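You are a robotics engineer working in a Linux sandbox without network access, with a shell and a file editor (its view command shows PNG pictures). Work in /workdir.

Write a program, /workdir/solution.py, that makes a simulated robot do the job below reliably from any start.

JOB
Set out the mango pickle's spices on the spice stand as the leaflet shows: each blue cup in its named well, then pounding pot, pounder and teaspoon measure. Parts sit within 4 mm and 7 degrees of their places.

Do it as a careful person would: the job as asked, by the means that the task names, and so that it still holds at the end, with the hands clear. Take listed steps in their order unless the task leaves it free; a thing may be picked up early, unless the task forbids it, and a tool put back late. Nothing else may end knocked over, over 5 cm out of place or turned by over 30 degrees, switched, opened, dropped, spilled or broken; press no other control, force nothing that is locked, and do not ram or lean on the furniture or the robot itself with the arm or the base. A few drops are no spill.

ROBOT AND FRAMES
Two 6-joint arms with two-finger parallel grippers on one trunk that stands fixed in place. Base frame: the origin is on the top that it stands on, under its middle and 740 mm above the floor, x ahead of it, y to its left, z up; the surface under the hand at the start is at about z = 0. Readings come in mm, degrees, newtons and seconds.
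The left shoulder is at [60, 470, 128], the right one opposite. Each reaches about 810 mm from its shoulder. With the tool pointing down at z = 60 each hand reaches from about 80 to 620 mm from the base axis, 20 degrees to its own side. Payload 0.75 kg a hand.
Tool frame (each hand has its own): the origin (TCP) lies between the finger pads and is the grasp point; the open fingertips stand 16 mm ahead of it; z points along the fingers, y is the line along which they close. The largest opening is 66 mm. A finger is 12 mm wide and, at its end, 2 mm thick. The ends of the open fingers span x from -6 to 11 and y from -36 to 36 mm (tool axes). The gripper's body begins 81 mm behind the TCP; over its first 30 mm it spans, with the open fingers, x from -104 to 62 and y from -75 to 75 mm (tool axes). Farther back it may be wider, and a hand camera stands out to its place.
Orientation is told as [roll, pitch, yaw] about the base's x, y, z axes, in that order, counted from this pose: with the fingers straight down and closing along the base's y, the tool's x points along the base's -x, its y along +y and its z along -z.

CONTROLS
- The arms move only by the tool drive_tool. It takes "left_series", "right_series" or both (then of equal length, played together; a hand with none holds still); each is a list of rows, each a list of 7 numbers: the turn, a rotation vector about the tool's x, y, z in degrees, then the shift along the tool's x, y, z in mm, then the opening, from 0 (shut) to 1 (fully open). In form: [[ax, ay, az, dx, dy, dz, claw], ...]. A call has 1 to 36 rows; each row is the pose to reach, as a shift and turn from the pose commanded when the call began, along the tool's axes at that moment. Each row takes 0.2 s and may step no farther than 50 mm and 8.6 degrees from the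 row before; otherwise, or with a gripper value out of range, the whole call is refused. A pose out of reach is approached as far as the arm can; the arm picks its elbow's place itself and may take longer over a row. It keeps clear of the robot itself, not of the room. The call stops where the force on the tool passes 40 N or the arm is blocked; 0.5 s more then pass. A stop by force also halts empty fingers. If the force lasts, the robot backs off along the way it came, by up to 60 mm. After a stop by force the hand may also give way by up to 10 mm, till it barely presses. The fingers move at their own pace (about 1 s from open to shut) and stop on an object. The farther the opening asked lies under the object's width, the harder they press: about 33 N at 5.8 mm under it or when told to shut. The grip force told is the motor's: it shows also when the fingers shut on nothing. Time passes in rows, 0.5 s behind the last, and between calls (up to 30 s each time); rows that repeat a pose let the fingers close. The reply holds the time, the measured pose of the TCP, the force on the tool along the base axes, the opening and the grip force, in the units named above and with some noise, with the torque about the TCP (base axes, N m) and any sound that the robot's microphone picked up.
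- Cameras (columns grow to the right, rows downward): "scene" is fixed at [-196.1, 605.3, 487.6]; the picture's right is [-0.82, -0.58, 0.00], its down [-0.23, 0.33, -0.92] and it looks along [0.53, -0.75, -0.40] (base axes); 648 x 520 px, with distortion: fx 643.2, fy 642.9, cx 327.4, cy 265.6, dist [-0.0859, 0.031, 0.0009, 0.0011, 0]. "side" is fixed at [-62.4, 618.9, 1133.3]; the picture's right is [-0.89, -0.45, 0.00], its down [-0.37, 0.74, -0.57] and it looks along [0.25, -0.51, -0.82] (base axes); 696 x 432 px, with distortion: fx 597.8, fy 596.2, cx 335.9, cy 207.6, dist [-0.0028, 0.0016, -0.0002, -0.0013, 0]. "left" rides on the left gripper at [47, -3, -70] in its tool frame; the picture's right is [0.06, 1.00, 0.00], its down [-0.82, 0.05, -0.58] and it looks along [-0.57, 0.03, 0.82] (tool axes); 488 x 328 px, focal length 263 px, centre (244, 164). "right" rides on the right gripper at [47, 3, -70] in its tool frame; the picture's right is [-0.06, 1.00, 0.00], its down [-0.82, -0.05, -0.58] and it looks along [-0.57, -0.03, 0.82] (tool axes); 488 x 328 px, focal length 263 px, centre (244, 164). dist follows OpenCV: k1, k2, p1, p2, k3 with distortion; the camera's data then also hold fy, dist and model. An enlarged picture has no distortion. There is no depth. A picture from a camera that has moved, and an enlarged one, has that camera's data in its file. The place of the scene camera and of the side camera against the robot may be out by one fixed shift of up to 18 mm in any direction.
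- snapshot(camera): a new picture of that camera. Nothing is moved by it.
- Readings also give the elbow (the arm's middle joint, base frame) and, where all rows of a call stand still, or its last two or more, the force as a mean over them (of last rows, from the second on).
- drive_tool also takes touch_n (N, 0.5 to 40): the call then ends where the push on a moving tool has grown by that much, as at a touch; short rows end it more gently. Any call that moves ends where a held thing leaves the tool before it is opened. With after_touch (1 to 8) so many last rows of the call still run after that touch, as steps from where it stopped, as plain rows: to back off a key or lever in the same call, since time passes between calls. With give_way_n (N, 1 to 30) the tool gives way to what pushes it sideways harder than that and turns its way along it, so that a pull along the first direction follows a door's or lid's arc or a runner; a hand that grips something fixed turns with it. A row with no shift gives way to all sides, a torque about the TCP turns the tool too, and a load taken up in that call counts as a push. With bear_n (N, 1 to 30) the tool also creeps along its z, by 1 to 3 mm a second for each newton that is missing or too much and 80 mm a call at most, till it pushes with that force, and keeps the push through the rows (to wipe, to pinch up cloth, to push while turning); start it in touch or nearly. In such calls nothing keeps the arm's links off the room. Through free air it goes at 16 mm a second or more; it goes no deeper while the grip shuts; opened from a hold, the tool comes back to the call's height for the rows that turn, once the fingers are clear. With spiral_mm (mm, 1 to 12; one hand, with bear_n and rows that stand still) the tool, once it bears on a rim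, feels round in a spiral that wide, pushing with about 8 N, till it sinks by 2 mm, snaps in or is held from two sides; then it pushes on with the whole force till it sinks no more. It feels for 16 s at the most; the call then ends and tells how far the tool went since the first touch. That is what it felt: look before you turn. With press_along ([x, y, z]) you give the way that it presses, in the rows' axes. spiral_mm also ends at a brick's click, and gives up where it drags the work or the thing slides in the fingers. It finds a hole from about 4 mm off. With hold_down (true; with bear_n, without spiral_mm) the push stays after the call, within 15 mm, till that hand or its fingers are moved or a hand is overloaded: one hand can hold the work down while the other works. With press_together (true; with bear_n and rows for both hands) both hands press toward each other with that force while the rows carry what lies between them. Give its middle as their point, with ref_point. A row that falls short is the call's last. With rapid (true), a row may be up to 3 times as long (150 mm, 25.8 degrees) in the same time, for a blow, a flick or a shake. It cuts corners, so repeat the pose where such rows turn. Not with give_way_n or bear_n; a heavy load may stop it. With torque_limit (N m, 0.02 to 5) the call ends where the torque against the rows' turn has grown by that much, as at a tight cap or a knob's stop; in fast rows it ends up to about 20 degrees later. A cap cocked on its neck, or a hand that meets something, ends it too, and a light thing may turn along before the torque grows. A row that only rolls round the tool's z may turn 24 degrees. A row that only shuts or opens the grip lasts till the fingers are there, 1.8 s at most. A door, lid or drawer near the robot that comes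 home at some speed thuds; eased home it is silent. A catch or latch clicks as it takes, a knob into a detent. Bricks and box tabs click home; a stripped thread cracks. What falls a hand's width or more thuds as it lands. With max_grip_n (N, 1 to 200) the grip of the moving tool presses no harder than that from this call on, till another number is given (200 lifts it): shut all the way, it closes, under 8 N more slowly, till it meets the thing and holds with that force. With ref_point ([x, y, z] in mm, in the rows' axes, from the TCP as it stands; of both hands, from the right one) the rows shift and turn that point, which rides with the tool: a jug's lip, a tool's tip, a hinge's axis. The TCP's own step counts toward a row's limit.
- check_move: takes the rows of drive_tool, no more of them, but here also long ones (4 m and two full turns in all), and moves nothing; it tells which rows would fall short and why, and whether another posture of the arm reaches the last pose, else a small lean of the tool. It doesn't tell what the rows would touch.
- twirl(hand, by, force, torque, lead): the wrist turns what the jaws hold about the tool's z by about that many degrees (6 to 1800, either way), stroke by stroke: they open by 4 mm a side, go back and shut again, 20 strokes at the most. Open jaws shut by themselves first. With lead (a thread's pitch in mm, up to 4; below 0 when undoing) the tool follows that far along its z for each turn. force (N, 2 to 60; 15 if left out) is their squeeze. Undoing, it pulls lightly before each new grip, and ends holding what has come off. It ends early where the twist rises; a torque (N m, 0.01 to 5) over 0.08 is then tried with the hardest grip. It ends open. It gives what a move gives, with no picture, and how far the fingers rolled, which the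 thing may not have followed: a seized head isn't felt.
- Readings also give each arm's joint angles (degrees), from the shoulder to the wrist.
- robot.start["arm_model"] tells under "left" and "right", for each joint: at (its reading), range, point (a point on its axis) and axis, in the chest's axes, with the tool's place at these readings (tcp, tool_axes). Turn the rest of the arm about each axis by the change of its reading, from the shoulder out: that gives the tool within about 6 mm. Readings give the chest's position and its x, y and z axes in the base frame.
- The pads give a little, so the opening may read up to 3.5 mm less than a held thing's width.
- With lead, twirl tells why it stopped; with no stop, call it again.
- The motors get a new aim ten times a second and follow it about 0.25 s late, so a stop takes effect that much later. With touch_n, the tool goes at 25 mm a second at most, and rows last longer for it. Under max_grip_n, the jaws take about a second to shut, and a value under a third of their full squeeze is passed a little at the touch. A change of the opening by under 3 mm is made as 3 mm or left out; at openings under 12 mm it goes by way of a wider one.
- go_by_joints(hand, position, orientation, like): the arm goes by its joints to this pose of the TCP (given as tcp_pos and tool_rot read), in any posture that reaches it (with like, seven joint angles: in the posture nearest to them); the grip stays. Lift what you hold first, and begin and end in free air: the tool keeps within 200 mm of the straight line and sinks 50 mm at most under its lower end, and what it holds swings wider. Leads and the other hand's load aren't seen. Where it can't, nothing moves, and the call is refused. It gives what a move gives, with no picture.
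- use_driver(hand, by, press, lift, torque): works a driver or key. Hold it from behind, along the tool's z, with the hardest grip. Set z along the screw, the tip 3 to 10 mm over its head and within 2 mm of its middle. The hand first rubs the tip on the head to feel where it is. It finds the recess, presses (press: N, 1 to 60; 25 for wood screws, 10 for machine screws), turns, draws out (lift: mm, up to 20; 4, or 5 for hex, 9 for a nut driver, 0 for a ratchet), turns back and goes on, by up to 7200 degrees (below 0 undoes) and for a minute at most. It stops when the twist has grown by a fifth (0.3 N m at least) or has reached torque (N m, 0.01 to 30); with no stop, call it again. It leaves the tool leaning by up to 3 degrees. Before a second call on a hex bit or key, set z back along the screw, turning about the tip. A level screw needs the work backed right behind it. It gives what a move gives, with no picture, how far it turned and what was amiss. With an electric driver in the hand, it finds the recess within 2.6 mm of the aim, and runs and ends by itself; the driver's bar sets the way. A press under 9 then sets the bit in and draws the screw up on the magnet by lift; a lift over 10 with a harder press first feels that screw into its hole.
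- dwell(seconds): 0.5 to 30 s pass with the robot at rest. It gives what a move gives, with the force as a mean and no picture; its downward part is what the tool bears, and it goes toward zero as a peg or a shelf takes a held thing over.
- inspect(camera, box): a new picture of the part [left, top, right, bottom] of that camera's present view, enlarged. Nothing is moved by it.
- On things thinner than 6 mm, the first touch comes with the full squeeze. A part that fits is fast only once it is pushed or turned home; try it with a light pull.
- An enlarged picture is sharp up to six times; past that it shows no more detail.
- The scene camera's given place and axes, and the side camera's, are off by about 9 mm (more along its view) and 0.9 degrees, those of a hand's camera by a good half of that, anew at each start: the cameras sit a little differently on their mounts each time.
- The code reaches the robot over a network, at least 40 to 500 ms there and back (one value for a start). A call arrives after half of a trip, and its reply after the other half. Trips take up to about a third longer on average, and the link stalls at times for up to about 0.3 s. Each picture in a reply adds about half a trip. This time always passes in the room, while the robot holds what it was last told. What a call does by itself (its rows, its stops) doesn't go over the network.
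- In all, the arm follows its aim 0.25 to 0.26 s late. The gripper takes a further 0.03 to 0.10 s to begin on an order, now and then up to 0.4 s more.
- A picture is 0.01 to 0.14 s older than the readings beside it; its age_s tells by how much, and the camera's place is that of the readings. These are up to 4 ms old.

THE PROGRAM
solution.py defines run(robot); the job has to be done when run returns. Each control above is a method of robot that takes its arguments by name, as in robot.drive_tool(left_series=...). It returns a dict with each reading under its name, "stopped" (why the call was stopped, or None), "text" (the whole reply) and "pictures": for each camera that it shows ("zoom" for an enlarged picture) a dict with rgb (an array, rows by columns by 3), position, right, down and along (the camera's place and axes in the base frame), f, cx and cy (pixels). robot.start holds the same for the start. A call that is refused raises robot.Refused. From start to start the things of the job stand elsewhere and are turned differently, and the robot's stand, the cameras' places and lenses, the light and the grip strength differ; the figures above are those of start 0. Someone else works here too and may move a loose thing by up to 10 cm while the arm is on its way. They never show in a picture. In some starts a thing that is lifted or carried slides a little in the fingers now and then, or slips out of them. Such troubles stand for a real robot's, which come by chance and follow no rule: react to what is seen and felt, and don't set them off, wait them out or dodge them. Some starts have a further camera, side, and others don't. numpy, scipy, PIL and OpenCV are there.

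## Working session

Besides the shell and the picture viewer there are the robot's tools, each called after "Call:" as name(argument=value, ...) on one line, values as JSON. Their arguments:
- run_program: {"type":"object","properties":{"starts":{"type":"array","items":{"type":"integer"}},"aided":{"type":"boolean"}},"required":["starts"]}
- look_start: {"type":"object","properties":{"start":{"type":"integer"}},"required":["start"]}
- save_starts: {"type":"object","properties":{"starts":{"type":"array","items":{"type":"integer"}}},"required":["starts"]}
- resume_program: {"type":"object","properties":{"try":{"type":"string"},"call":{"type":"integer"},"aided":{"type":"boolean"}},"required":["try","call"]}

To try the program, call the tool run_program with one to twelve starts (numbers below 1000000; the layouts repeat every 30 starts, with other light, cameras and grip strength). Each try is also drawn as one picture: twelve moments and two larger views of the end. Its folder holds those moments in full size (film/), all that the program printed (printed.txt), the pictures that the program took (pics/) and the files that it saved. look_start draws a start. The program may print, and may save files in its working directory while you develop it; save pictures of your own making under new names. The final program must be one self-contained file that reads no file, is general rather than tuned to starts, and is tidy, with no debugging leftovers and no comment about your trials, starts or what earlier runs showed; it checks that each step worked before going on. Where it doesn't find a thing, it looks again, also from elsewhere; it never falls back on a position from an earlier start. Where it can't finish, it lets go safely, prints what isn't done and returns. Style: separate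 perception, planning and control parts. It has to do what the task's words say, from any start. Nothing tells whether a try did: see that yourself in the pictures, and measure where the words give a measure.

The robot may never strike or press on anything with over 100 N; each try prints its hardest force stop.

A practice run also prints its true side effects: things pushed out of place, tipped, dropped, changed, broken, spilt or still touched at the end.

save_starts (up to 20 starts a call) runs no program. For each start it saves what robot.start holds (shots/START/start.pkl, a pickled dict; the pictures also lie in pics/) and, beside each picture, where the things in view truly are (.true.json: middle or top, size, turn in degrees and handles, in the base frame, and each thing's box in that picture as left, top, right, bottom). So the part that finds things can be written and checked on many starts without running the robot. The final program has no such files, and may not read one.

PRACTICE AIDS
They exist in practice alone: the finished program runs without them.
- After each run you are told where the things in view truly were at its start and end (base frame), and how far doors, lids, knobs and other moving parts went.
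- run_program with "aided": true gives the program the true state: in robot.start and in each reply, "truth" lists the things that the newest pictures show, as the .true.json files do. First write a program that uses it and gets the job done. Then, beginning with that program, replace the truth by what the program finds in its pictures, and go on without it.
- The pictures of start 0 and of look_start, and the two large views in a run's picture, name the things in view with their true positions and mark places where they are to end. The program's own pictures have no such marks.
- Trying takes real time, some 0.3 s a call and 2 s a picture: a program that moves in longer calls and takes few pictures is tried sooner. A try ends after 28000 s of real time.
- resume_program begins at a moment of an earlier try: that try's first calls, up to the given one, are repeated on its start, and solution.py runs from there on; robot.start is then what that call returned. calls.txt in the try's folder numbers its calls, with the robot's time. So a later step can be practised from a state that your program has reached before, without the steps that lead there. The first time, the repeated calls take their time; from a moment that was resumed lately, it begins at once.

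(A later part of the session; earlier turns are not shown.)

```bash
cd /workdir; cat src/c1_view.py src/c2_parts.py
```

```text
# ======================================================================================
# Perception: fitting the models to the hand cameras' pictures
# ======================================================================================

class View:
    """One picture of a hand camera, with the readings that go with it."""

    def __init__(self, hand, picture, reading, opening):
        self.hand, self.reading, self.opening = hand, reading, opening
        self.rgb = cv2.GaussianBlur(picture["rgb"].astype(np.float32), (0, 0), 0.6)
        self.focal, self.centre = picture["f"], np.array([picture["cx"], picture["cy"]]) - 0.5
        self.frame = np.pad(np.ones(np.subtract(self.rgb.shape[:2], 4), np.uint8), 2)
        self.free = self.frame  # the pixels that the fingers leave free
        self.pose = None  # the camera in the table frame
        self.tint = self.materials = None

    def project(self, pose, points):
        """Pixels of an object's points, for its pose in the camera's frame."""
        local = carry(pose, points)
        return self.centre + self.focal * local[..., :2] / np.maximum(local[..., 2:], 1.0)

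    def pixels(self, points):
        """Pixels of points in the table frame."""
        return self.project(inv(self.pose), points)

    def ground(self, pixels, height):
        """Where the rays through these pixels meet a level plane."""
        rays = np.c_[(pixels - self.centre) / self.focal, np.ones(len(pixels))] @ self.pose[:3, :3].T
        return self.pose[:3, 3] + rays * (height - self.pose[2, 3]) / np.minimum(rays[:, 2:], -1e-3)

    def cover(self, pose, hulls, margin):
        """The pixels that these convex bodies cover, grown by a margin in mm."""
        mask = np.zeros_like(self.frame)
        for hull in hulls:
            depth = carry(pose, hull)[:, 2]
            if depth.min() > 1:
                outline = cv2.convexHull(self.project(pose, hull).round().astype(np.int32))
                cv2.fillConvexPoly(mask, outline, 1)
                cv2.polylines(mask, [outline], True, 1, 1 + int(2 * margin * self.focal / depth.max()))
        return mask

    def free_of(self, parts, margin=3.0):
        """The pixels that show neither the fingers nor these parts."""
        free = self.free.copy()
        for part in parts:
            free[self.cover(inv(self.pose) @ part.pose, part.shape.hulls(), margin) > 0] = 0
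        return free

    def mask_fingers(self, mount):
        hulls = [finger_corners(self.opening, side, FINGER_SECTIONS[k:k + 2, 0])
                 for side in (-1, 1) for k in range(len(FINGER_SECTIONS) - 1)]
        self.free = self.frame & ~self.cover(inv(mount), hulls, 1.0)


def sample(image, pixels, interpolation=cv2.INTER_LINEAR):
    """An image's values at pixels (..., 2); zero outside it."""
    flat = np.clip(pixels.reshape(-1, 2), -9999, 9999).astype(np.float32)
    grid = np.resize(flat, (len(flat) // 1024 + 1, 1024, 2))
    values = cv2.remap(image, grid, None, interpolation)
    return values.reshape(-1, *image.shape[2:])[:len(flat)].reshape(pixels.shape[:-1] + image.shape[2:])


def shows(mask, pixels):
    return sample(mask, pixels, cv2.INTER_NEAREST) > 0


def edge_set(curve, step=(0, 0, 0), weight=1.0):
    """Model edges: points, tangents, the colour change towards the tangent's right, weights."""
    points, tangents = curve
    return points, tangents, np.tile(np.asarray(step, float), (len(points), 1)), np.full(len(points), weight)


def find_edges(image, pixels, normals, steps, reach):
    """Offset along each normal to the best matching edge, and how clear that edge is (0 to 1)."""
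    offsets = np.arange(-reach - 1, reach + 1.01, 0.5)
    probes = pixels[:, None] + offsets[:, None] * normals[:, None]
    sideways = normals[:, None, ::-1] * [1, -1]
    profile = sum(sample(image, probes + k * sideways) for k in (-1, 0, 1)) / 3
    level = np.maximum(profile.mean(1, keepdims=True), 20)
    profile = level * (profile / level) ** 2.2 / 2.2  # undo the camera's gamma
    slope, offsets = profile[:, 2:] - profile[:, :-2], offsets[1:-1]
    size = norm(steps, axis=1, keepdims=True)
    score = np.where(size > 0, np.einsum("nsc,nc->ns", slope, steps / (size + 1e-9)), norm(slope, axis=2))
    rows, peak = np.arange(len(pixels)), np.argmax((score * np.exp(-0.5 * (offsets / reach) ** 2))[:, 1:-1], 1) + 1
    for _ in range(2):
        uphill = np.argmax([score[rows, peak + k] for k in (-1, 0, 1)], 0) - 1
        peak = np.clip(peak + uphill, 1, len(offsets) - 2)
    before, top, after = (score[rows, peak + k] for k in (-1, 0, 1))
    offset = offsets[peak] + 0.5 * np.clip(0.5 * (before - after) / np.minimum(before - 2 * top + after, -1e-6), -1, 1)
    return offset, np.where((top >= before) & (top >= after) & (top > 5), np.clip(top / 25, 0, 1), 0)


@dataclass
class Fit:
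    """A pose in the camera's frame, with what the picture alone tells about it."""
    pose: np.ndarray
    information: np.ndarray
    gradient: np.ndarray
    seen: float  # the summed weight of the model edges in view
    matched: float  # and of those that the picture bears out

    @property
    def support(self):
        return self.matched / max(self.seen, 1.0)


def fit_edges(view, image, free, model, pose, prior, reaches, tolerance=1.0):
    """Move a model's edges onto the picture's, searching less far each round.

    model(eye) gives the edges to be seen from a point in the model's frame;
    prior is the expected pose with its information matrix.
    """
    fit = Fit(pose, np.zeros((6, 6)), np.zeros(6), 0.0, 0.0)
    for reach in reaches:
        edges = model(inv(pose)[:3, 3])
        pixels = view.project(pose, edges[0])
        normals = (view.project(pose, edges[0] + 0.1 * edges[1]) - pixels)[:, ::-1] * [-1, 1]
        normals /= norm(normals, axis=1, keepdims=True) + 1e-12
        inside = np.all([shows(free, pixels + k * reach * normals) for k in (-1, 0, 1)], 0)
        if inside.sum() < 6:
            continue
        points, steps, weights, normals = edges[0][inside], edges[2][inside], edges[3][inside], normals[inside]
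        offsets, clarity = find_edges(image, pixels[inside], normals, steps, reach)
        found = pixels[inside] + offsets[:, None] * normals
        for _ in range(4):
            local = carry(pose, points)
            miss = ((view.project(pose, points) - found) * normals).sum(1)
            pull = np.c_[normals, -(normals * local[:, :2]).sum(1) / local[:, 2]] * view.focal / local[:, 2:]
            pull = pull @ pose[:3, :3]
            jacobian = np.c_[np.cross(points, pull), pull]
            trust = weights * clarity / (1 + (miss / (0.25 * reach)) ** 2) / (0.3 * reach) ** 2
            fit = Fit(pose, jacobian.T @ (trust[:, None] * jacobian), jacobian.T @ (trust * miss),
                      weights.sum(), weights[(clarity > 0) & (np.abs(miss) < tolerance)].sum())
            gradient = fit.gradient + prior[1] @ to_twist(inv(prior[0]) @ pose)
            pose = pose @ from_twist(-np.linalg.solve(fit.information + prior[1], gradient))
    return fit


# ---- The fingers tell how the camera sits on the hand ---------------------------------

def nominal_mount(picture, reading):
    axes = Rotation.from_matrix(np.transpose([picture["right"], picture["down"], picture["along"]]))
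    return inv(reading) @ rigid(axes.as_matrix(), picture["position"])


def fit_fingers(view, prior):
    """The tool's pose in the camera's frame, from the fingers' outlines."""
    outline = [((14.26, 14.8, -14), (8.1, 2.17, 15.95), 14), ((7, 0, 16.2), (-1.75, -0.15, 15.9), 5),
               ((-1.75, -0.15, 15.9), (-16.25, 3.9, -24), 14)]
    pieces = []
    for side, (start, end, count) in itertools.product((-1, 1), outline):
        points, tangents = line(*((np.array([start, end]) + [0, view.opening / 2, 0]) * [1, side, 1]), count)
        pieces.append(edge_set((points, side * tangents), (1, 1, 1)))
    fits = [fit_edges(view, view.rgb, view.frame, lambda eye: join(pieces), shifted(prior[0], shift), prior,
                      (30, 20, 20, 12, 12, 8, 5, 3, 2)) for shift in lattice((0, -7, 7), (0, -9, 9), (0,))]
    return max(fits, key=lambda fit: fit.matched)


# ---- The stand -----------------------------------------------------------------------

def polygon_edges(corners, counts, step, weight=1.0):
    return [edge_set(line(start, end, count), step, weight)
            for start, end, count in zip(corners, np.roll(corners, -1, 0), itertools.cycle(counts))]


def _printed_edges():
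    pieces = [edge_set(ring((*POT_WELL, STAND_TOP), 29.2, 48), weight=0.2),
              edge_set(ring((*POUNDER_HOLE, STAND_TOP), 12.8, 24), weight=0.2)]
    for name in SPICES:
        pieces += polygon_edges(label_corners(name), (4, 13), WOOD - LABEL_COLOUR[name])
        pieces.append(edge_set(ring((*WELLS[name], STAND_TOP), 26.4, 48), weight=0.2))
    return join(pieces)


PRINTED_EDGES = _printed_edges()


def stand_edges(eye):
    """The labels, the wells, the stand's outline against the work board, and the pegs' tops if near."""
    pieces, corners = [PRINTED_EDGES], rectangle(STAND_HALF, STAND_TOP)
    for start, end in zip(corners, np.roll(corners, -1, 0)):
        facing = np.cross(end - start, [0, 0, 1]) @ (eye - start) / (norm(end - start) * eye[2])
        if not 0 < facing < 0.25:  # at a glancing angle the stand's side mirrors the board
            drop = [0, 0, BOARD_TOP - STAND_TOP] if facing > 0 else 0
            pieces.append(edge_set(line(start + drop, end + drop, 40), WHITE - WOOD, 0.5))
    for peg in PEGS[norm(np.c_[PEGS, np.full(4, PEG_TOP)] - eye, axis=1) < 125]:
        pieces += polygon_edges(rectangle(PEG_HALF - 0.3, PEG_TOP - 0.4) + [*peg, 0], (3, 7), (0.2, -1, 0.5))
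    return join(pieces)


def fit_stand(view, free, pose, prior):
    return fit_edges(view, view.rgb, free, stand_edges, pose, prior, (10, 8, 5, 3, 2, 2))


class StandFinder:
    """Finds the stand in a picture from above, where the camera's pose is only roughly known."""
    CELL = 2.0

    def __init__(self):
        plan = np.full((130, 166, 3), WHITE, np.float32)
        plan[:5] = plan[-5:] = WOOD
        middle = np.array(plan.shape[1::-1]) / 2 - 0.5
        for corners, colour in [(rectangle(STAND_HALF, 0), WOOD)] + [(label_corners(n), LABEL_COLOUR[n]) for n in SPICES]:
            outline = np.round(16 * (corners[:, 1::-1] / self.CELL + middle)).astype(np.int32)
            cv2.fillConvexPoly(plan, outline, colour.tolist(), shift=4)
        self.templates = {}
        for degrees in range(-12, 13, 3):
            turned = cv2.warpAffine(plan, cv2.getRotationMatrix2D(middle, degrees, 1), plan.shape[1::-1],
                                    borderMode=cv2.BORDER_REPLICATE)
            self.templates[degrees * DEG] = self._contrast(turned, np.ones(plan.shape[:2]))

    def _contrast(self, image, known):
        logs, known = np.log(image + 10), known.astype(np.float32)[..., None]
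        layers = np.dstack([logs.mean(2), -2 * np.diff(logs, axis=2)]) * known
        fine, broad = (cv2.GaussianBlur(layers, (0, 0), width / self.CELL)
                       / (cv2.GaussianBlur(known, (0, 0), width / self.CELL)[..., None] + 1e-4) for width in (2.5, 9))
        return np.tanh(4 * (fine - broad) * known)

    def _match(self, view, free, pose, span):
        """The stand's pose in the camera's frame, sought in the plane of its top as pose has it."""
        size = np.array(self.templates[0].shape[:2])
        xs, ys = ((np.arange(n) - (n - 1) / 2) * self.CELL for n in size + 2 * int(span / self.CELL))
        pixels = view.project(pose, np.stack(np.broadcast_arrays(xs[:, None], ys, STAND_TOP), -1))
        plan = self._contrast(sample(view.rgb, pixels), shows(free, pixels))
        scores = np.array([cv2.matchTemplate(plan, template, cv2.TM_CCORR) for template in self.templates.values()])
        best, *cell = np.unravel_index(scores.argmax(), scores.shape)
        shift = (cell - (np.array(scores.shape[1:]) - 1) / 2) * self.CELL
        return pose @ upright((*shift, 0), list(self.templates)[best])

    def find(self, view, free, pose, span):
        """The best fit within span of the expected pose, or None."""
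        best, loose = None, np.diag([100.0] * 3 + [1e-3] * 3)
        for lean in sorted(lattice((0, 4, -4), (0, 4, -4), (0,)), key=norm):
            start = self._match(view, free, from_twist(np.r_[lean * DEG, 0, 0, 0]) @ pose, span)
            fit = fit_stand(view, free, start, (start, loose))
            if fit.matched > 70 and fit.support > (best.support if best else 0.55):
                best = fit
                if best.support > 0.7:
                    break
        return best


# ---- The parts -----------------------------------------------------------------------

SPICE_TINT = dict(zip(SPICES, np.array([[0.33, 2.2], [0.89, 0.7], [-0.01, 0.08], [0.02, 0.35], [-0.01, -0.04]])))
BOARD_PROBES = lattice(np.arange(-112, 113, 8), np.r_[-322:-150:8, 154:323:8], (BOARD_TOP,))


def board_colours(view):
    """Unclipped colours of the white work board, scaled to a brightness of one."""
    pixels = view.pixels(BOARD_PROBES)
    colours = sample(view.rgb, pixels)[shows(view.free, pixels)]
    low, high = colours.min(1), colours.max(1)
    colours = colours[(high < 245) & (low > 90) & (low > 0.7 * high)]
    return colours / colours.mean(1, keepdims=True)


def ramp(value, low, high):
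    return np.clip((value - low) / (high - low), 0, 1).astype(np.float32)


def tint_view(view, white):
    """Give the view its white-balanced log colour ratios, and from them a map of each material."""
    view.tint = -np.diff(np.log(view.rgb / white + 8), axis=2).astype(np.float32)
    red, yellow = view.tint[..., 0], view.tint[..., 1]
    warm = ramp(red, 0.03, 0.11) * ramp(view.rgb[..., 0], 15, 35)
    view.materials = {"blue": ramp(-red - yellow, 0.15, 0.55) * ramp(view.rgb[..., 2], 30, 60),
                      "brass": ramp(yellow - red, 0.14, 0.36) * warm,
                      "pale wood": ramp(yellow - 1.2 * red, -0.01, 0.1) * warm}


def outline(shape, eye):
    """Points and tangents of a shape's outline from the eye, with the outside to their right."""
    points, tangents = shape.creases(eye)
    sight = (eye - points) / norm(eye - points, axis=1, keepdims=True)
    right = np.cross(tangents, sight)
    size = norm(right, axis=1, keepdims=True)
    rays = points[:, None] + np.r_[-100:-12:4, -12:12:1, 12:100:4][:, None] * sight[:, None]
    inside = [shape.distance(rays + side * 0.25 * (right / (size + 1e-9))[:, None]).min(1) < 0 for side in (-1, 1)]
    keep = (inside[0] != inside[1]) & (size[:, 0] > 0.1)
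    return points[keep], (tangents * np.where(inside[0], 1, -1)[:, None])[keep]


def near_lip(shape, eye):
    """The inner edge of the rim on the eye's side, with the opening to its right."""
    points, tangents = shape.mouth()
    near = (np.cross(tangents, [0, 0, 1]) * (eye - points)).sum(1) > -6
    return points[near], -tangents[near]


def fit_part(view, free, shape, pose, information, strict):
    """How well a part's outline is made out near a pose (0 if too poorly), and the fitted pose.

    The outline is fitted first to the map of its material, then finely to the colours.
    """
    hidden = 0 if shape is SPOON else seat_depth(shape, pose)

    def edges(eye, step):
        pieces = [edge_set(outline(shape, eye), step)]
        if shape is CUP:
            pieces.append(edge_set(near_lip(shape, eye), step, 0.5))
        elif shape is SPOON and not any(step) and eye[2] > shape.height:
            pieces.append(edge_set(shape.mouth(), (1, 1, 1), 0.5))
        columns = join(pieces)
        return tuple(column[columns[0][:, 2] > hidden - 1] for column in columns)

    start = inv(view.pose) @ pose
    prior = start, information + np.diag([0, 0, 0 if shape is SPOON else 1e8, 0, 0, 0])
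    reach = np.clip(6 * view.focal / norm(start[:3, 3]), 5, 16)
    material = np.dstack([100 + 80 * cv2.GaussianBlur(view.materials[shape.material], (0, 0), 0.8)] * 3)
    rough = fit_edges(view, material, free, lambda eye: edges(eye, (-1, -1, -1)), start, prior,
                      [reach] + [r for r in (11, 7) if r < reach] + [4, 3], 2.0)
    fine = fit_edges(view, view.rgb, free, lambda eye: edges(eye, (1, 0, -1) if shape is CUP else (0, 0, 0)),
                     rough.pose, prior, (2.5, 2))
    # seen from above, the pounder's shaft mirrors its surroundings and is missing from the map
    support = min(rough.support + (0.35 if shape is POUNDER and not strict else 0), 1.2 * fine.support)
    share = fine.seen / max(edges(inv(start)[:3, 3], (0, 0, 0))[3].sum(), 1)
    good = support > 0.6 and support * share > (0.45 if strict else 0.33)
    return good * (support + fine.support) / 2, view.pose @ fine.pose


def best_fit(view, free, shape, guesses, strict=False):
    """The part's pose from the best of these (pose, information), or None.

    The first guess is the likely one; any other has to fit well, and clearly better.
    """
    best, bar = None, 0.0
    for rank, (pose, information) in enumerate(guesses):
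        score, pose = fit_part(view, free, shape, pose, information, strict)
        if score > bar and (rank == 0 or pose[2, 3] > support_height(pose[:2, 3]) - 12):
            best, bar = pose, score + 0.08 * (rank == 0)
        bar = max(bar, 0.7)
        if bar > 0.92:
            break
    return best


def spread_information(turns, shifts):
    """Information matrix for these standard deviations, in degrees and mm."""
    return np.diag(1 / np.r_[np.multiply(turns, DEG), shifts] ** 2)


def standing_guesses(pose, unsettled):
    """Where a free part may be: level near this pose or, if it has been handled, tilted."""
    yield pose, spread_information((1, 1, 8), (6, 6, 2))
    if unsettled:
        for tilt in ((0, 0), (15, 0), (-15, 0), (0, 15), (0, -15)):
            yield raised(pose, 0.3 * norm(tilt)) @ from_twist([*np.multiply(tilt, DEG), 0, 0, 0, 0]), \
                spread_information((8, 8, 8), (6, 6, 5))


def held_guesses(tool, grip):
    """Where a held part may be: it can slide and swing only between the pads."""
    axes = grip[:3, :3]
    to_pads = np.block([[axes, 0 * axes], [np.cross(grip[:3, 3] - PAD, axes.T).T, axes]])
    yield tool @ grip, to_pads.T @ spread_information((1, 3, 1), (3, 0.7, 3)) @ to_pads
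    for swing, x, z in ((0, 0, 6), (0, 6, 0), (0, -6, 0), (10, 0, 2), (-10, 0, 2), (22, 0, 2), (-22, 0, 2)):
        slide = rigid(turn(1, swing * DEG), PAD + [x, 0, z]) @ rigid(position=-PAD)
        yield tool @ slide @ grip, to_pads.T @ spread_information((1.5, 8, 1.5), (4, 0.7, 4)) @ to_pads


def straightened(shape, pose):
    """The pose set upright about the grasp point, if it leans no more than a fit may err."""
    point = np.array(GRASPS[shape][0], float)
    level = upright(carry(pose, [point])[0], yaw_of(pose)) @ rigid(position=-point)
    return level if lean_of(pose) < 3 * DEG else pose


def in_range(view, points):
    """Whether points are near enough, and seen steeply enough, for a good fit."""
    sight = view.pose[:3, 3] - points
    return (norm(sight, axis=-1) < 460) & (norm(sight[..., :2], axis=-1) < 1.4 * sight[..., 2] + 45)


def likely_poses(view, free, shape, count):
    """Upright poses at which the shape's probes fall on its material, the best first."""
    material = cv2.dilate(view.materials[shape.material] * free, np.ones((3, 3)))
    middle = shape.height / 2 + BOARD_TOP
    scale = view.focal / (view.pose[2, 3] - middle)
    stride = int(np.clip(2 * scale, 2, 6))
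    near = cv2.distanceTransform((material < 0.7).astype(np.uint8), cv2.DIST_L2, 3) < shape.hollow * scale + 2
    seeds = np.argwhere(near[::stride, ::stride])[:, ::-1] * float(stride)
    spots = view.ground(seeds, middle)[:, :2]
    for _ in range(2):
        spots = view.ground(seeds, support_height(spots)[:, None] + shape.height / 2)[:, :2]
    spots = spots[(spots[:, 0] < 175) & in_range(view, np.c_[spots, np.full(len(spots), middle)])]
    if not len(spots):
        return []
    yaws = np.arange(0, 360, 5 if shape is SPOON else 360) * DEG
    poses = upright(np.c_[spots, support_height(spots)][:, None], yaws).reshape(-1, 4, 4)
    evidence = np.where(free > 0, material - 0.5, 0).astype(np.float32)
    points, weights = shape.probes
    scores = sample(evidence, view.project(inv(view.pose) @ poses, points)) @ weights / np.abs(weights).sum()
    best = []
    while len(best) < count and scores.max() > 0.2:
        best.append(poses[scores.argmax()])
        scores[norm(poses[:, :2, 3] - best[-1][:2, 3], axis=1) < 20] = 0
    return best


def spice_tint(view, free, pose):
    """The median tint of what is in the cup at this pose, or None if too little of it shows."""
    cup = inv(view.pose) @ pose
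    mouth = cv2.erode(view.cover(cup, [ring((0, 0, CUP.height), 21, 24)[0]], 0), np.ones((3, 3)))
    heap = view.cover(cup, [ring((0, 0, 26), 16, 24)[0]], 0) & mouth & free
    heap = (heap > 0) & (view.materials["blue"] < 0.3)
    tints = view.tint[heap & (view.rgb.max(2) < 247)]
    return np.median(tints, 0) if len(tints) >= max(60, 0.1 * heap.sum()) else None


class Label:
    """The evidence for where round a cup its label sits, by direction in the table frame."""
    BEARINGS = np.arange(360) * DEG
    ARC, HEIGHTS = 94.5 * DEG, np.linspace(20.5, 26.5, 5)

    def __init__(self):
        self.evidence, self.doubt = np.zeros(360), np.pi

    def add(self, view, free, pose):
        normals = np.c_[np.cos(self.BEARINGS), np.sin(self.BEARINGS), np.zeros(360)]
        local = CUP.radius * normals[:, None] + self.HEIGHTS[:, None] * [0, 0, 1]
        points = carry(pose @ upright((0, 0, 0), -yaw_of(pose)), local)
        pixels, sight = view.pixels(points), view.pose[:3, 3] - points[:, 2]
        distance = norm(sight, axis=1)
        detail = (normals * sight).sum(1) / distance * view.focal / distance  # pixels per mm of wall
        bare, level = sample(view.materials["blue"], pixels).mean(1), sample(view.rgb, pixels)[..., 2].mean(1)
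        bare *= ramp(level / (maximum_filter1d(level * bare, 21, mode="wrap") + 1), 0.5, 0.9)  # a label may be dark
        self.evidence += np.clip(detail - 0.25, 0, None) ** 2 * shows(free, pixels).all(1) * (1 - 2 * bare)

    def estimate(self, expected):
        """The label's likeliest bearing, and how far off that may be."""
        within = np.abs(wrap(self.BEARINGS[:, None] - self.BEARINGS)) <= self.ARC / 2
        score = within @ self.evidence
        good = score > score.max() - 0.2
        middle = self.BEARINGS[np.argmax(within @ good + good)]
        offsets = wrap(self.BEARINGS[good] - middle)
        doubt = np.ptp(offsets) / 2
        if doubt > 10 * DEG and good[round(expected / DEG) % 360]:
            return expected, doubt
        return middle + np.median(offsets[np.abs(offsets) < np.pi / 2]), doubt
```

```bash
cd /workdir; cat src/c3_scene.py src/d_plan.py
```

```text
# ---- What is known of the scene ------------------------------------------------------

@dataclass(eq=False)
class Part:
    shape: object
    pose: np.ndarray
    name: str = ""
    tints: list = field(default_factory=list)  # a cup's contents: weight and tint from each picture
    label: Label = field(default_factory=Label)
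    grip: np.ndarray = None  # while it is held, its pose in the tool frame
    sure: bool = True  # whether a picture has shown it since it was last touched or doubted
    seen_from: float = np.inf  # the distance from which its pose was measured

    @property
    def middle(self):
        return carry(self.pose, [(0, 0, self.shape.height / 2)])[0]


class Scene:
    """Keeps the calibration and the parts' poses up to date from the pictures."""

    def __init__(self, calibration):
        self.calibration, self.finder = calibration, StandFinder()
        self.parts, self.fixtures = [], []
        self.lost = None  # the last part that went missing
        self.whites = {hand: [np.ones((1, 3))] for hand in HANDS}
        self.sightings = dict.fromkeys(HANDS, 0)  # how often each camera has made out the stand

    def obstacles(self):
        return self.parts + self.fixtures

    def part(self, name):
        return next((part for part in self.parts if part.name == name), None)

    def knows(self, part):
        """Whether the part has a name, and a part of that name has been found."""
        return bool(part.name and self.part(part.name))

    def held(self):
        return next((part for part in self.parts if part.grip is not None), None)

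    def missing(self):
        return [name for name in ORDER if not self.part(name)]

    def lose(self, part):
        self.parts.remove(part)
        self.lost = part

    def learn_mount(self, view):
        """Calibrate the camera's place on the hand; tells whether the fingers were made out."""
        def predict(state):
            return inv(self.calibration.mount(view.hand, state))
        fit = fit_fingers(view, self.calibration.expect(predict))
        if fit.support > 0.7:
            self.calibration.update(predict, fit)
        return fit.support > 0.7

    def _stand_from(self, view):
        """The stand's pose in this camera's frame, as a function of the calibration's state."""
        return lambda state: inv(self.calibration.camera(view.hand, view.reading, state))

    def _doubt(self, view):
        """How far the point that the camera looks at may be from where it is thought to be."""
        ahead = rigid(position=(0, 0, 150))
        _, information = self.calibration.expect(
            lambda state: self.calibration.camera(view.hand, view.reading, state) @ ahead)
        return np.sqrt(np.trace(inv(information)[3:5, 3:5]))

    def register(self, view):
        """Give the view its pose, corrected on the stand where that is made out."""
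        view.mask_fingers(self.calibration.mount(view.hand))
        self._pose(view)
        prior, doubt = self.calibration.expect(self._stand_from(view)), self._doubt(view)
        free = view.free_of(self.obstacles())
        if doubt < 4 or self.sightings[view.hand] >= 3:
            fit = fit_stand(view, free, prior[0], prior)
        else:
            fit = self.finder.find(view, free, prior[0], min(30 + 2 * doubt, 180))
        self.last = doubt, fit, free
        if fit is not None and fit.matched > (10 if doubt < 2 else 25) and fit.support > 0.5:
            if not any(self.sightings.values()):
                self.calibration.seed_stand(self.calibration.stand() @ view.pose @ fit.pose)
            self.calibration.update(self._stand_from(view), fit)
            self.sightings[view.hand] += 1
            self._pose(view)

    def _pose(self, view):
        view.pose = self.calibration.camera(view.hand, view.reading)
        for part in self.parts:
            if part.grip is not None:
                part.pose = self.calibration.tool(view.hand, view.reading) @ part.grip

    def observe(self, view):
        """Take in a picture; gives the parts whose poses it showed."""
        self.register(view)
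        if self._doubt(view) > 12:
            return []
        self.whites[view.hand].append(board_colours(view))
        tint_view(view, np.median(np.concatenate(self.whites[view.hand]), 0))
        in_view = [part for part in self.parts if part.grip is not None or self._presence(view, part) is not None]
        seen = [part for part in in_view if self._track(view, part)]
        doubtful = [part for part in in_view if part not in seen and part.grip is None]
        new = self._discover(view, doubtful)
        for part in doubtful:
            moved = any(other.shape is part.shape and norm((other.pose - part.pose)[:3, 3]) < 130 for other in new)
            if moved or (self._presence(view, part) or 0) < 0.15:
                self.lose(part)
        for part in seen + new:
            if part.shape is CUP:
                self._read_cup(view, part)
        self._name_parts()
        return seen + new

    def _clear_of_others(self, view, part):
        """The pixels where neither the fingers nor other parts can be taken for this one."""
        def depth(thing):
            return norm(carry(thing.pose, [(0, 0, thing.shape.height)]) - view.pose[:3, 3])
        return view.free_of([other for other in self.parts if other is not part and
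                             (other.shape.material == part.shape.material or depth(other) < depth(part))], 2)

    def _presence(self, view, part):
        """How much of the part's place shows its material, or None if the picture cannot tell."""
        points, weights = part.shape.probes
        pixels = view.pixels(carry(part.pose, points[weights > 0]))
        visible = shows(self._clear_of_others(view, part), pixels)
        if visible.mean() < 0.6 or not in_range(view, part.middle):
            return None
        return sample(cv2.dilate(view.materials[part.shape.material], np.ones((5, 5))), pixels[visible]).mean()

    def _track(self, view, part):
        """Follow a known part; tells whether it was made out."""
        tool, held = self.calibration.tool(view.hand, view.reading), part.grip is not None
        guesses = held_guesses(tool, part.grip) if held else standing_guesses(part.pose, not part.sure)
        pose = best_fit(view, self._clear_of_others(view, part), part.shape, guesses)
        if pose is None:
            return False
        distance = max(norm(view.pose[:3, 3] - part.middle), 110)
        if held:
            part.pose, part.grip = pose, inv(tool) @ pose
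        elif not part.sure or distance < 1.4 * part.seen_from or norm((pose - part.pose)[:2, 3]) > 5:
            part.pose, part.sure, part.seen_from = straightened(part.shape, pose), True, distance
        return True

    def _discover(self, view, doubtful):
        """Add the parts that the picture shows where none was known."""
        new = []
        for shape in (CUP, POT, SPOON, POUNDER):
            known = [part for part in self.parts if part not in doubtful]
            wanted = list(SHAPES.values()).count(shape) - sum(part.shape is shape for part in known)
            upset = self.lost is not None and self.lost.shape is shape and not self.lost.sure
            for guess in likely_poses(view, view.free_of(known, 2), shape, wanted + 2) if wanted else []:
                pose = best_fit(view, view.free_of(known, 1), shape, standing_guesses(guess, upset), True)
                if pose is None or any(other.shape.distance(carry(inv(other.pose) @ pose, shape.skin)).min() < -4
                                       for other in known):
                    continue
                part = Part(shape, straightened(shape, pose))
                for group in (new, known, self.parts):
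                    group.append(part)
                if shape is POUNDER and not self.fixtures:
                    self.fixtures.append(Part(HOLDER, part.pose))
                wanted -= 1
                if not wanted:
                    break
        return new

    def _read_cup(self, view, cup):
        free = self._clear_of_others(view, cup)
        tint = spice_tint(view, free, cup.pose)
        if tint is not None:
            cup.tints.append((norm((cup.pose - view.pose)[:3, 3]) ** -2, tint))
        if cup.grip is None:
            cup.label.add(view, free, cup.pose)
            bearing, cup.label.doubt = cup.label.estimate(yaw_of(cup.pose) + np.pi)
            cup.pose = cup.pose @ upright((0, 0, 0), bearing - np.pi - yaw_of(cup.pose))

    def _name_parts(self):
        """Share the spices out among the cups whose contents have been seen."""
        cups = [part for part in self.parts if part.tints]
        misfit = np.zeros((len(cups), len(SPICES)))
        for row, cup in zip(misfit, cups):
            weights, tints = zip(*cup.tints)
            row[:] = norm(np.average(tints, 0, weights) - list(SPICE_TINT.values()), axis=1)
        for cup, spice in zip(*linear_sum_assignment(misfit)):
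            cups[cup].name = SPICES[spice]
        for part, name in itertools.product(self.parts, ORDER[len(SPICES):]):
            if part.shape is SHAPES[name]:
                part.name = name


# ======================================================================================
# Planning: clearance, postures, viewpoints, grasps and routes
# ======================================================================================

GRIPPER_BODY = np.vstack([lattice(np.linspace(-24, 24, 4), np.linspace(-77, 77, 12), (-74,)),
                          lattice((38, 52, 66), (-14, 0, 14), (-58, -85)),
                          lattice((-38, -53, -68), np.linspace(-30, 30, 5), (-90,)),
                          lattice((-85, -104, -120), np.linspace(-35, 35, 5), (-88, -150)),
                          lattice((-45, 45), (-45, 45), (-150, -215))])
FINGER_DEPTHS = np.array([16, 10, 4, -2, -8, -14, -23, -33, -42, -52])
MAST = Turned([(52, 0), (52, 60), (40, 61), (40, 110), (22, 111), (22, 220)])
TURRET = Turned([(100, 0), (100, 10), (60, 11), (60, 85), (45, 86), (45, 190)])
POSTS = [(MAST, (0, 0, 0))] + [(TURRET, (*shoulder[:2], 0)) for shoulder in SHOULDER.values()]
RELAY_SPOTS = np.array([(-76, 36, STAND_TOP), (*POT_WELL, WELL_FLOOR), (0, -230, BOARD_TOP), (0, 220, BOARD_TOP)])
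RELAY_COST = 4.0


def finger_points(opening):
    return np.vstack([finger_corners(opening, side, FINGER_DEPTHS) for side in (-1, 1)])


def hand_points(opening):
    return np.vstack([GRIPPER_BODY, finger_points(opening)])


def openings(shape):
    """How wide the fingers are to come down round a part, and to let go of it."""
    return np.minimum(GRASPS[shape][1] + np.array([24, 10]), FULL_OPENING)


def beyond(value, limit, scale):
    return (np.maximum(value - limit, 0) / scale) ** 2


@dataclass
class Hop:
    """One pick and place: the hand, how it holds the part, and where it sets it down."""
    cost: float
    hand: str
    hold: np.ndarray  # the tool in the part's frame
    place: np.ndarray  # the part in the table frame


class Planner:
    """Chooses tool poses, all in the table frame, for the scene as it is known."""
    YAWS = np.arange(36) * 10 * DEG
    PITCHES = np.arange(-30, 31, 10) * DEG

    def __init__(self, calibration, scene):
        self.calibration, self.scene = calibration, scene

    # ---- Costs ----

    def gaps(self, tools, points, ignore=()):
        """The least distance from these points of the tool to each obstacle, for each tool pose."""
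        points = carry(tools, points)
        x, z = points[..., 0], points[..., 2]
        surfaces = np.min([z, box_distance(points, [*BOARD_HALF, BOARD_TOP]),
                           box_distance(points, [*STAND_HALF, STAND_TOP])], 0)
        leaflet = corner_distance(0.88 * (138 + 0.53 * z - x), z - 275)
        gaps = [surfaces, leaflet]
        gaps += [box_distance(points - [*peg, 0], [*PEG_HALF, PEG_TOP]) for peg in PEGS]
        gaps += [shape.distance(carry(self.calibration.stand(), points) - foot) - 8 for shape, foot in POSTS]
        gaps += [part.shape.distance(carry(inv(part.pose), points))
                 for part in self.scene.obstacles() if part not in ignore]
        return np.stack([gap.min(-1) for gap in gaps], -1)

    def crowding(self, tools, points, least, scale, ignore=()):
        """A cost that grows as the hand nears things, and is infinite within the least gap."""
        gaps = self.gaps(tools, points, ignore) - least
        return np.where(gaps.min(-1) < 0, np.inf, 15 * np.exp(-np.maximum(gaps, 0) / scale).sum(-1))

    def strain(self, hand, tools):
        """A cost that grows as the arm nears its limits, and is infinite beyond them."""
        readings = self.calibration.reading_for(hand, tools)
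        span = norm(wrist_from_shoulder(hand, readings), axis=-1)
        waist, shoulder, elbow, twist, bend, roll = np.moveaxis(inverse_kinematics(hand, readings), -1, 0)
        # the right elbow must not swing out over the table's edge, where the wall is
        swing = -UPPER_ARM[2] * np.sin(shoulder) * np.sin(waist) if hand == "right" else 0 * span
        limits = [(span, 540, 590), (np.abs(waist) / DEG, 125, 160), (-shoulder / DEG, 70, 98),
                  (elbow / DEG, 155, 172), (np.abs(twist) / DEG, 45, 100), (bend / DEG, 110, 122),
                  (-bend / DEG, -35, -15), (np.abs(roll) / DEG, 135, 166), (swing, 35, 72)]
        cost = sum(4 * beyond(value, easy, hard - easy) for value, easy, hard in limits)
        return np.where(np.any([value > hard for value, _, hard in limits], 0), np.inf, cost)

    # ---- Viewpoints ----

    def viewpoint(self, hand, tool, target, distance, slant, bearing=None):
        """The cost and tool pose of the best look at a target.

        The camera is to be about that far off, slant from the vertical, and at that
        bearing from the target if one is given.
        """
        yaw, pitch, far = lattice(self.YAWS, self.PITCHES[1:], distance * np.array([1, 1.25, 1.55, 1.9])).T
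        tools = tool_pose((0, 0, 0), yaw, pitch)
        cameras = tools @ self.calibration.mount(hand)
        above_axis = np.clip(35 * DEG - pitch - slant, 0, 17 * DEG)
        sight = np.cos(above_axis)[:, None] * cameras[:, :3, 2] - np.sin(above_axis)[:, None] * cameras[:, :3, 1]
        tools[:, :3, 3] = target - far[:, None] * sight - cameras[:, :3, 3]
        cost = (self.strain(hand, tools) + self.crowding(tools, hand_points(FULL_OPENING), 18, 3)
                + 3 * np.log(far / distance) + ((np.arccos(-sight[:, 2]) - slant) / (12 * DEG)) ** 2
                + 0.5 * (pitch / (20 * DEG)) ** 2 + 0.15 * np.abs(wrap(yaw - tool_angles(tool)[0]))
                + np.where(tools[:, 2, 3] > 290, np.inf, 0))
        if bearing is not None:
            cost += (wrap(yaw + np.pi - bearing) / (25 * DEG)) ** 2
        return cost.min(), tools[cost.argmin()]

    # ---- Grasps ----

    def _holds(self, shape):
        choices = (self.YAWS[::18], np.arange(-40, 41, 5) * DEG) if shape is SPOON else (self.YAWS, self.PITCHES)
        yaw, pitch = lattice(*choices).T
        return tool_pose(GRASPS[shape][0], yaw, pitch) @ rigid(position=-PAD)

    def _stance(self, hand, part, places, holds, opening):
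        """The cost of standing with each hold (columns) round the part at each place (rows)."""
        tools = (places[:, None] @ holds).reshape(-1, 4, 4)
        _, first, index = np.unique(tools.reshape(-1, 16).round(3) + 0.0, True, True, axis=0)
        tools = tools[first]
        cost = (np.maximum(self.strain(hand, tools), self.strain(hand, shifted(tools, (0, 0, 40))))
                + (np.arccos(np.clip(-tools[:, 2, 2], -1, 1)) / (18 * DEG)) ** 2)
        able = np.isfinite(cost)
        if able.any():
            cost[able] += (self.crowding(tools[able], finger_points(opening), 0.5, 2.5, [part])
                           + self.crowding(tools[able], GRIPPER_BODY, 3, 5, [part]))
        return cost[index].reshape(len(places), -1)

    def _turns(self, part, spot):
        """The part standing on this spot at every yaw, beginning with its present one."""
        return upright(spot, yaw_of(part.pose) + self.YAWS)

    def _goals(self, part):
        place = PLACES[part.name]
        return place[None] if part.shape in (CUP, SPOON) else self._turns(part, place[:3, 3])

    def _relays(self, part):
        """Clear places where the part may wait for another grasp."""
        if part.shape is POUNDER:
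            return np.concatenate([self._turns(part, spot.pose[:3, 3]) for spot in self.scene.fixtures])
        spots = [*RELAY_SPOTS[2:]] if part.shape is SPOON else [*RELAY_SPOTS, PLACES[part.name][:3, 3]]
        places = np.concatenate([self._turns(part, spot) for spot in spots])
        for other in self.scene.obstacles():
            if other is not part:
                places = places[other.shape.distance(carry(inv(other.pose) @ places, part.shape.skin)).min(-1) > 8]
        return places

    def _turning(self, part, places):
        return 0.15 * np.abs(wrap(yaw_of(places) - yaw_of(part.pose)))[:, None]

    def hop(self, part):
        """The best next pick and place to bring the part to its place, by way of a relay if need be."""
        holds, goals, (wide, narrow) = self._holds(part.shape), self._goals(part), openings(part.shape)
        start = raised(part.pose, max(support_height(part.pose[:2, 3]) - part.pose[2, 3], 0))
        blind = 8.0 * (part.shape is SPOON) * (holds[:, 0, 0] > 0)  # the camera would not see the pegs
        pick = {hand: self._stance(hand, part, start[None], holds, wide) for hand in HANDS}
        finish = {hand: self._stance(hand, part, goals, holds, narrow) + blind for hand in HANDS}
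        options = [(hand, goals, pick[hand] + finish[hand]) for hand in HANDS]
        relays = self._relays(part)
        if len(relays) and min(costs.min() for _, _, costs in options) > RELAY_COST:
            wait = {hand: self._stance(hand, part, relays, holds, wide) for hand in HANDS}
            onward = np.min([(wait[hand] + finish[hand].min(0)).min(1) for hand in HANDS], 0)[:, None]
            options += [(hand, relays, pick[hand] + wait[hand] + onward + RELAY_COST) for hand in HANDS]
        hops = []
        for hand, places, costs in options:
            costs = costs + self._turning(part, places)
            place, hold = np.unravel_index(costs.argmin(), costs.shape)
            hops.append(Hop(costs.min(), hand, holds[hold], places[place]))
        return min(hops, key=lambda hop: hop.cost)

    def release_costs(self, hand, part, places):
        """The cost of letting go at each place, for the part as it now sits in the hand."""
        return self._stance(hand, part, places, inv(part.grip)[None], openings(part.shape)[1])[:, 0]

    def refuge(self, hand, part):
        """A place near by where the held part can be set down, or None."""
        places = self._relays(part)
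        if not len(places):
            return None
        costs = (self.release_costs(hand, part, raised(places, 4)) + self._turning(part, places)[:, 0]
                 + norm((places - part.pose)[:, :2, 3], axis=1) / 50)
        return places[costs.argmin()] if np.isfinite(costs.min()) else None

    # ---- Routes ----

    def _polar(self, hand, tool):
        """A tool pose as the wrist's radius and angle about the shoulder, height and three turns."""
        wrist = wrist_from_shoulder(hand, self.calibration.stand() @ tool)
        waist, (yaw, pitch, roll) = np.arctan2(wrist[1], wrist[0]), tool_angles(tool)
        last_joint = inverse_kinematics(hand, self.calibration.reading_for(hand, tool))[5]
        return np.array([norm(wrist[:2]), waist, tool[2, 3], wrap(yaw - waist + last_joint) - last_joint, pitch, roll])

    def sweep(self, hand, start, goal):
        """Tool poses from start to goal, the wrist swinging about the shoulder."""
        ends = [self._polar(hand, tool) for tool in (start, goal)]
        change = ends[1] - ends[0]
        count = 2 + int(max(norm(goal[:3, 3] - start[:3, 3]) / 8, abs(change[1] + change[3]) / (4 * DEG)))
        radius, waist, height, twist, pitch, roll = np.linspace(*ends, count).T
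        tools = tool_pose((0, 0, 0), waist + twist, pitch, roll)
        wrists = SHOULDER[hand] + radius[:, None] * np.c_[np.cos(waist), np.sin(waist), np.zeros(count)]
        tools[:, :3, 3] = carry(inv(self.calibration.stand()), wrists) + HAND_LENGTH * tools[:, :3, 2]
        tools[:, 2, 3] = height
        return tools

    def _raised(self, hand, tool, height):
        if height <= tool[2, 3]:
            return tool
        reading = self.calibration.reading_for(hand, tool)
        return self.calibration.tool(hand, drawn_in(hand, shifted(reading, (0, 0, height - tool[2, 3])), 596))

    def route(self, hand, start, goal, points, margin, ignore=()):
        """Poses up from start, across as low as is clear by the margin, and down to goal; or None."""
        for height in np.arange(min(start[2, 3], goal[2, 3], 300), 301, 8):
            first, last = (self._raised(hand, tool, height) for tool in (start, goal))
            across = self.sweep(hand, first, last)
            if self.gaps(across, points, ignore).min() < margin:
                continue
            up, down = self.sweep(hand, start, first), self.sweep(hand, goal, last)
            if all((gaps > np.minimum(gaps[0] - 2, margin / 2)).all()
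                   for gaps in (self.gaps(leg, points, ignore) for leg in (up, down))):
                return np.concatenate([up, across, down[::-1]])
        return None
```

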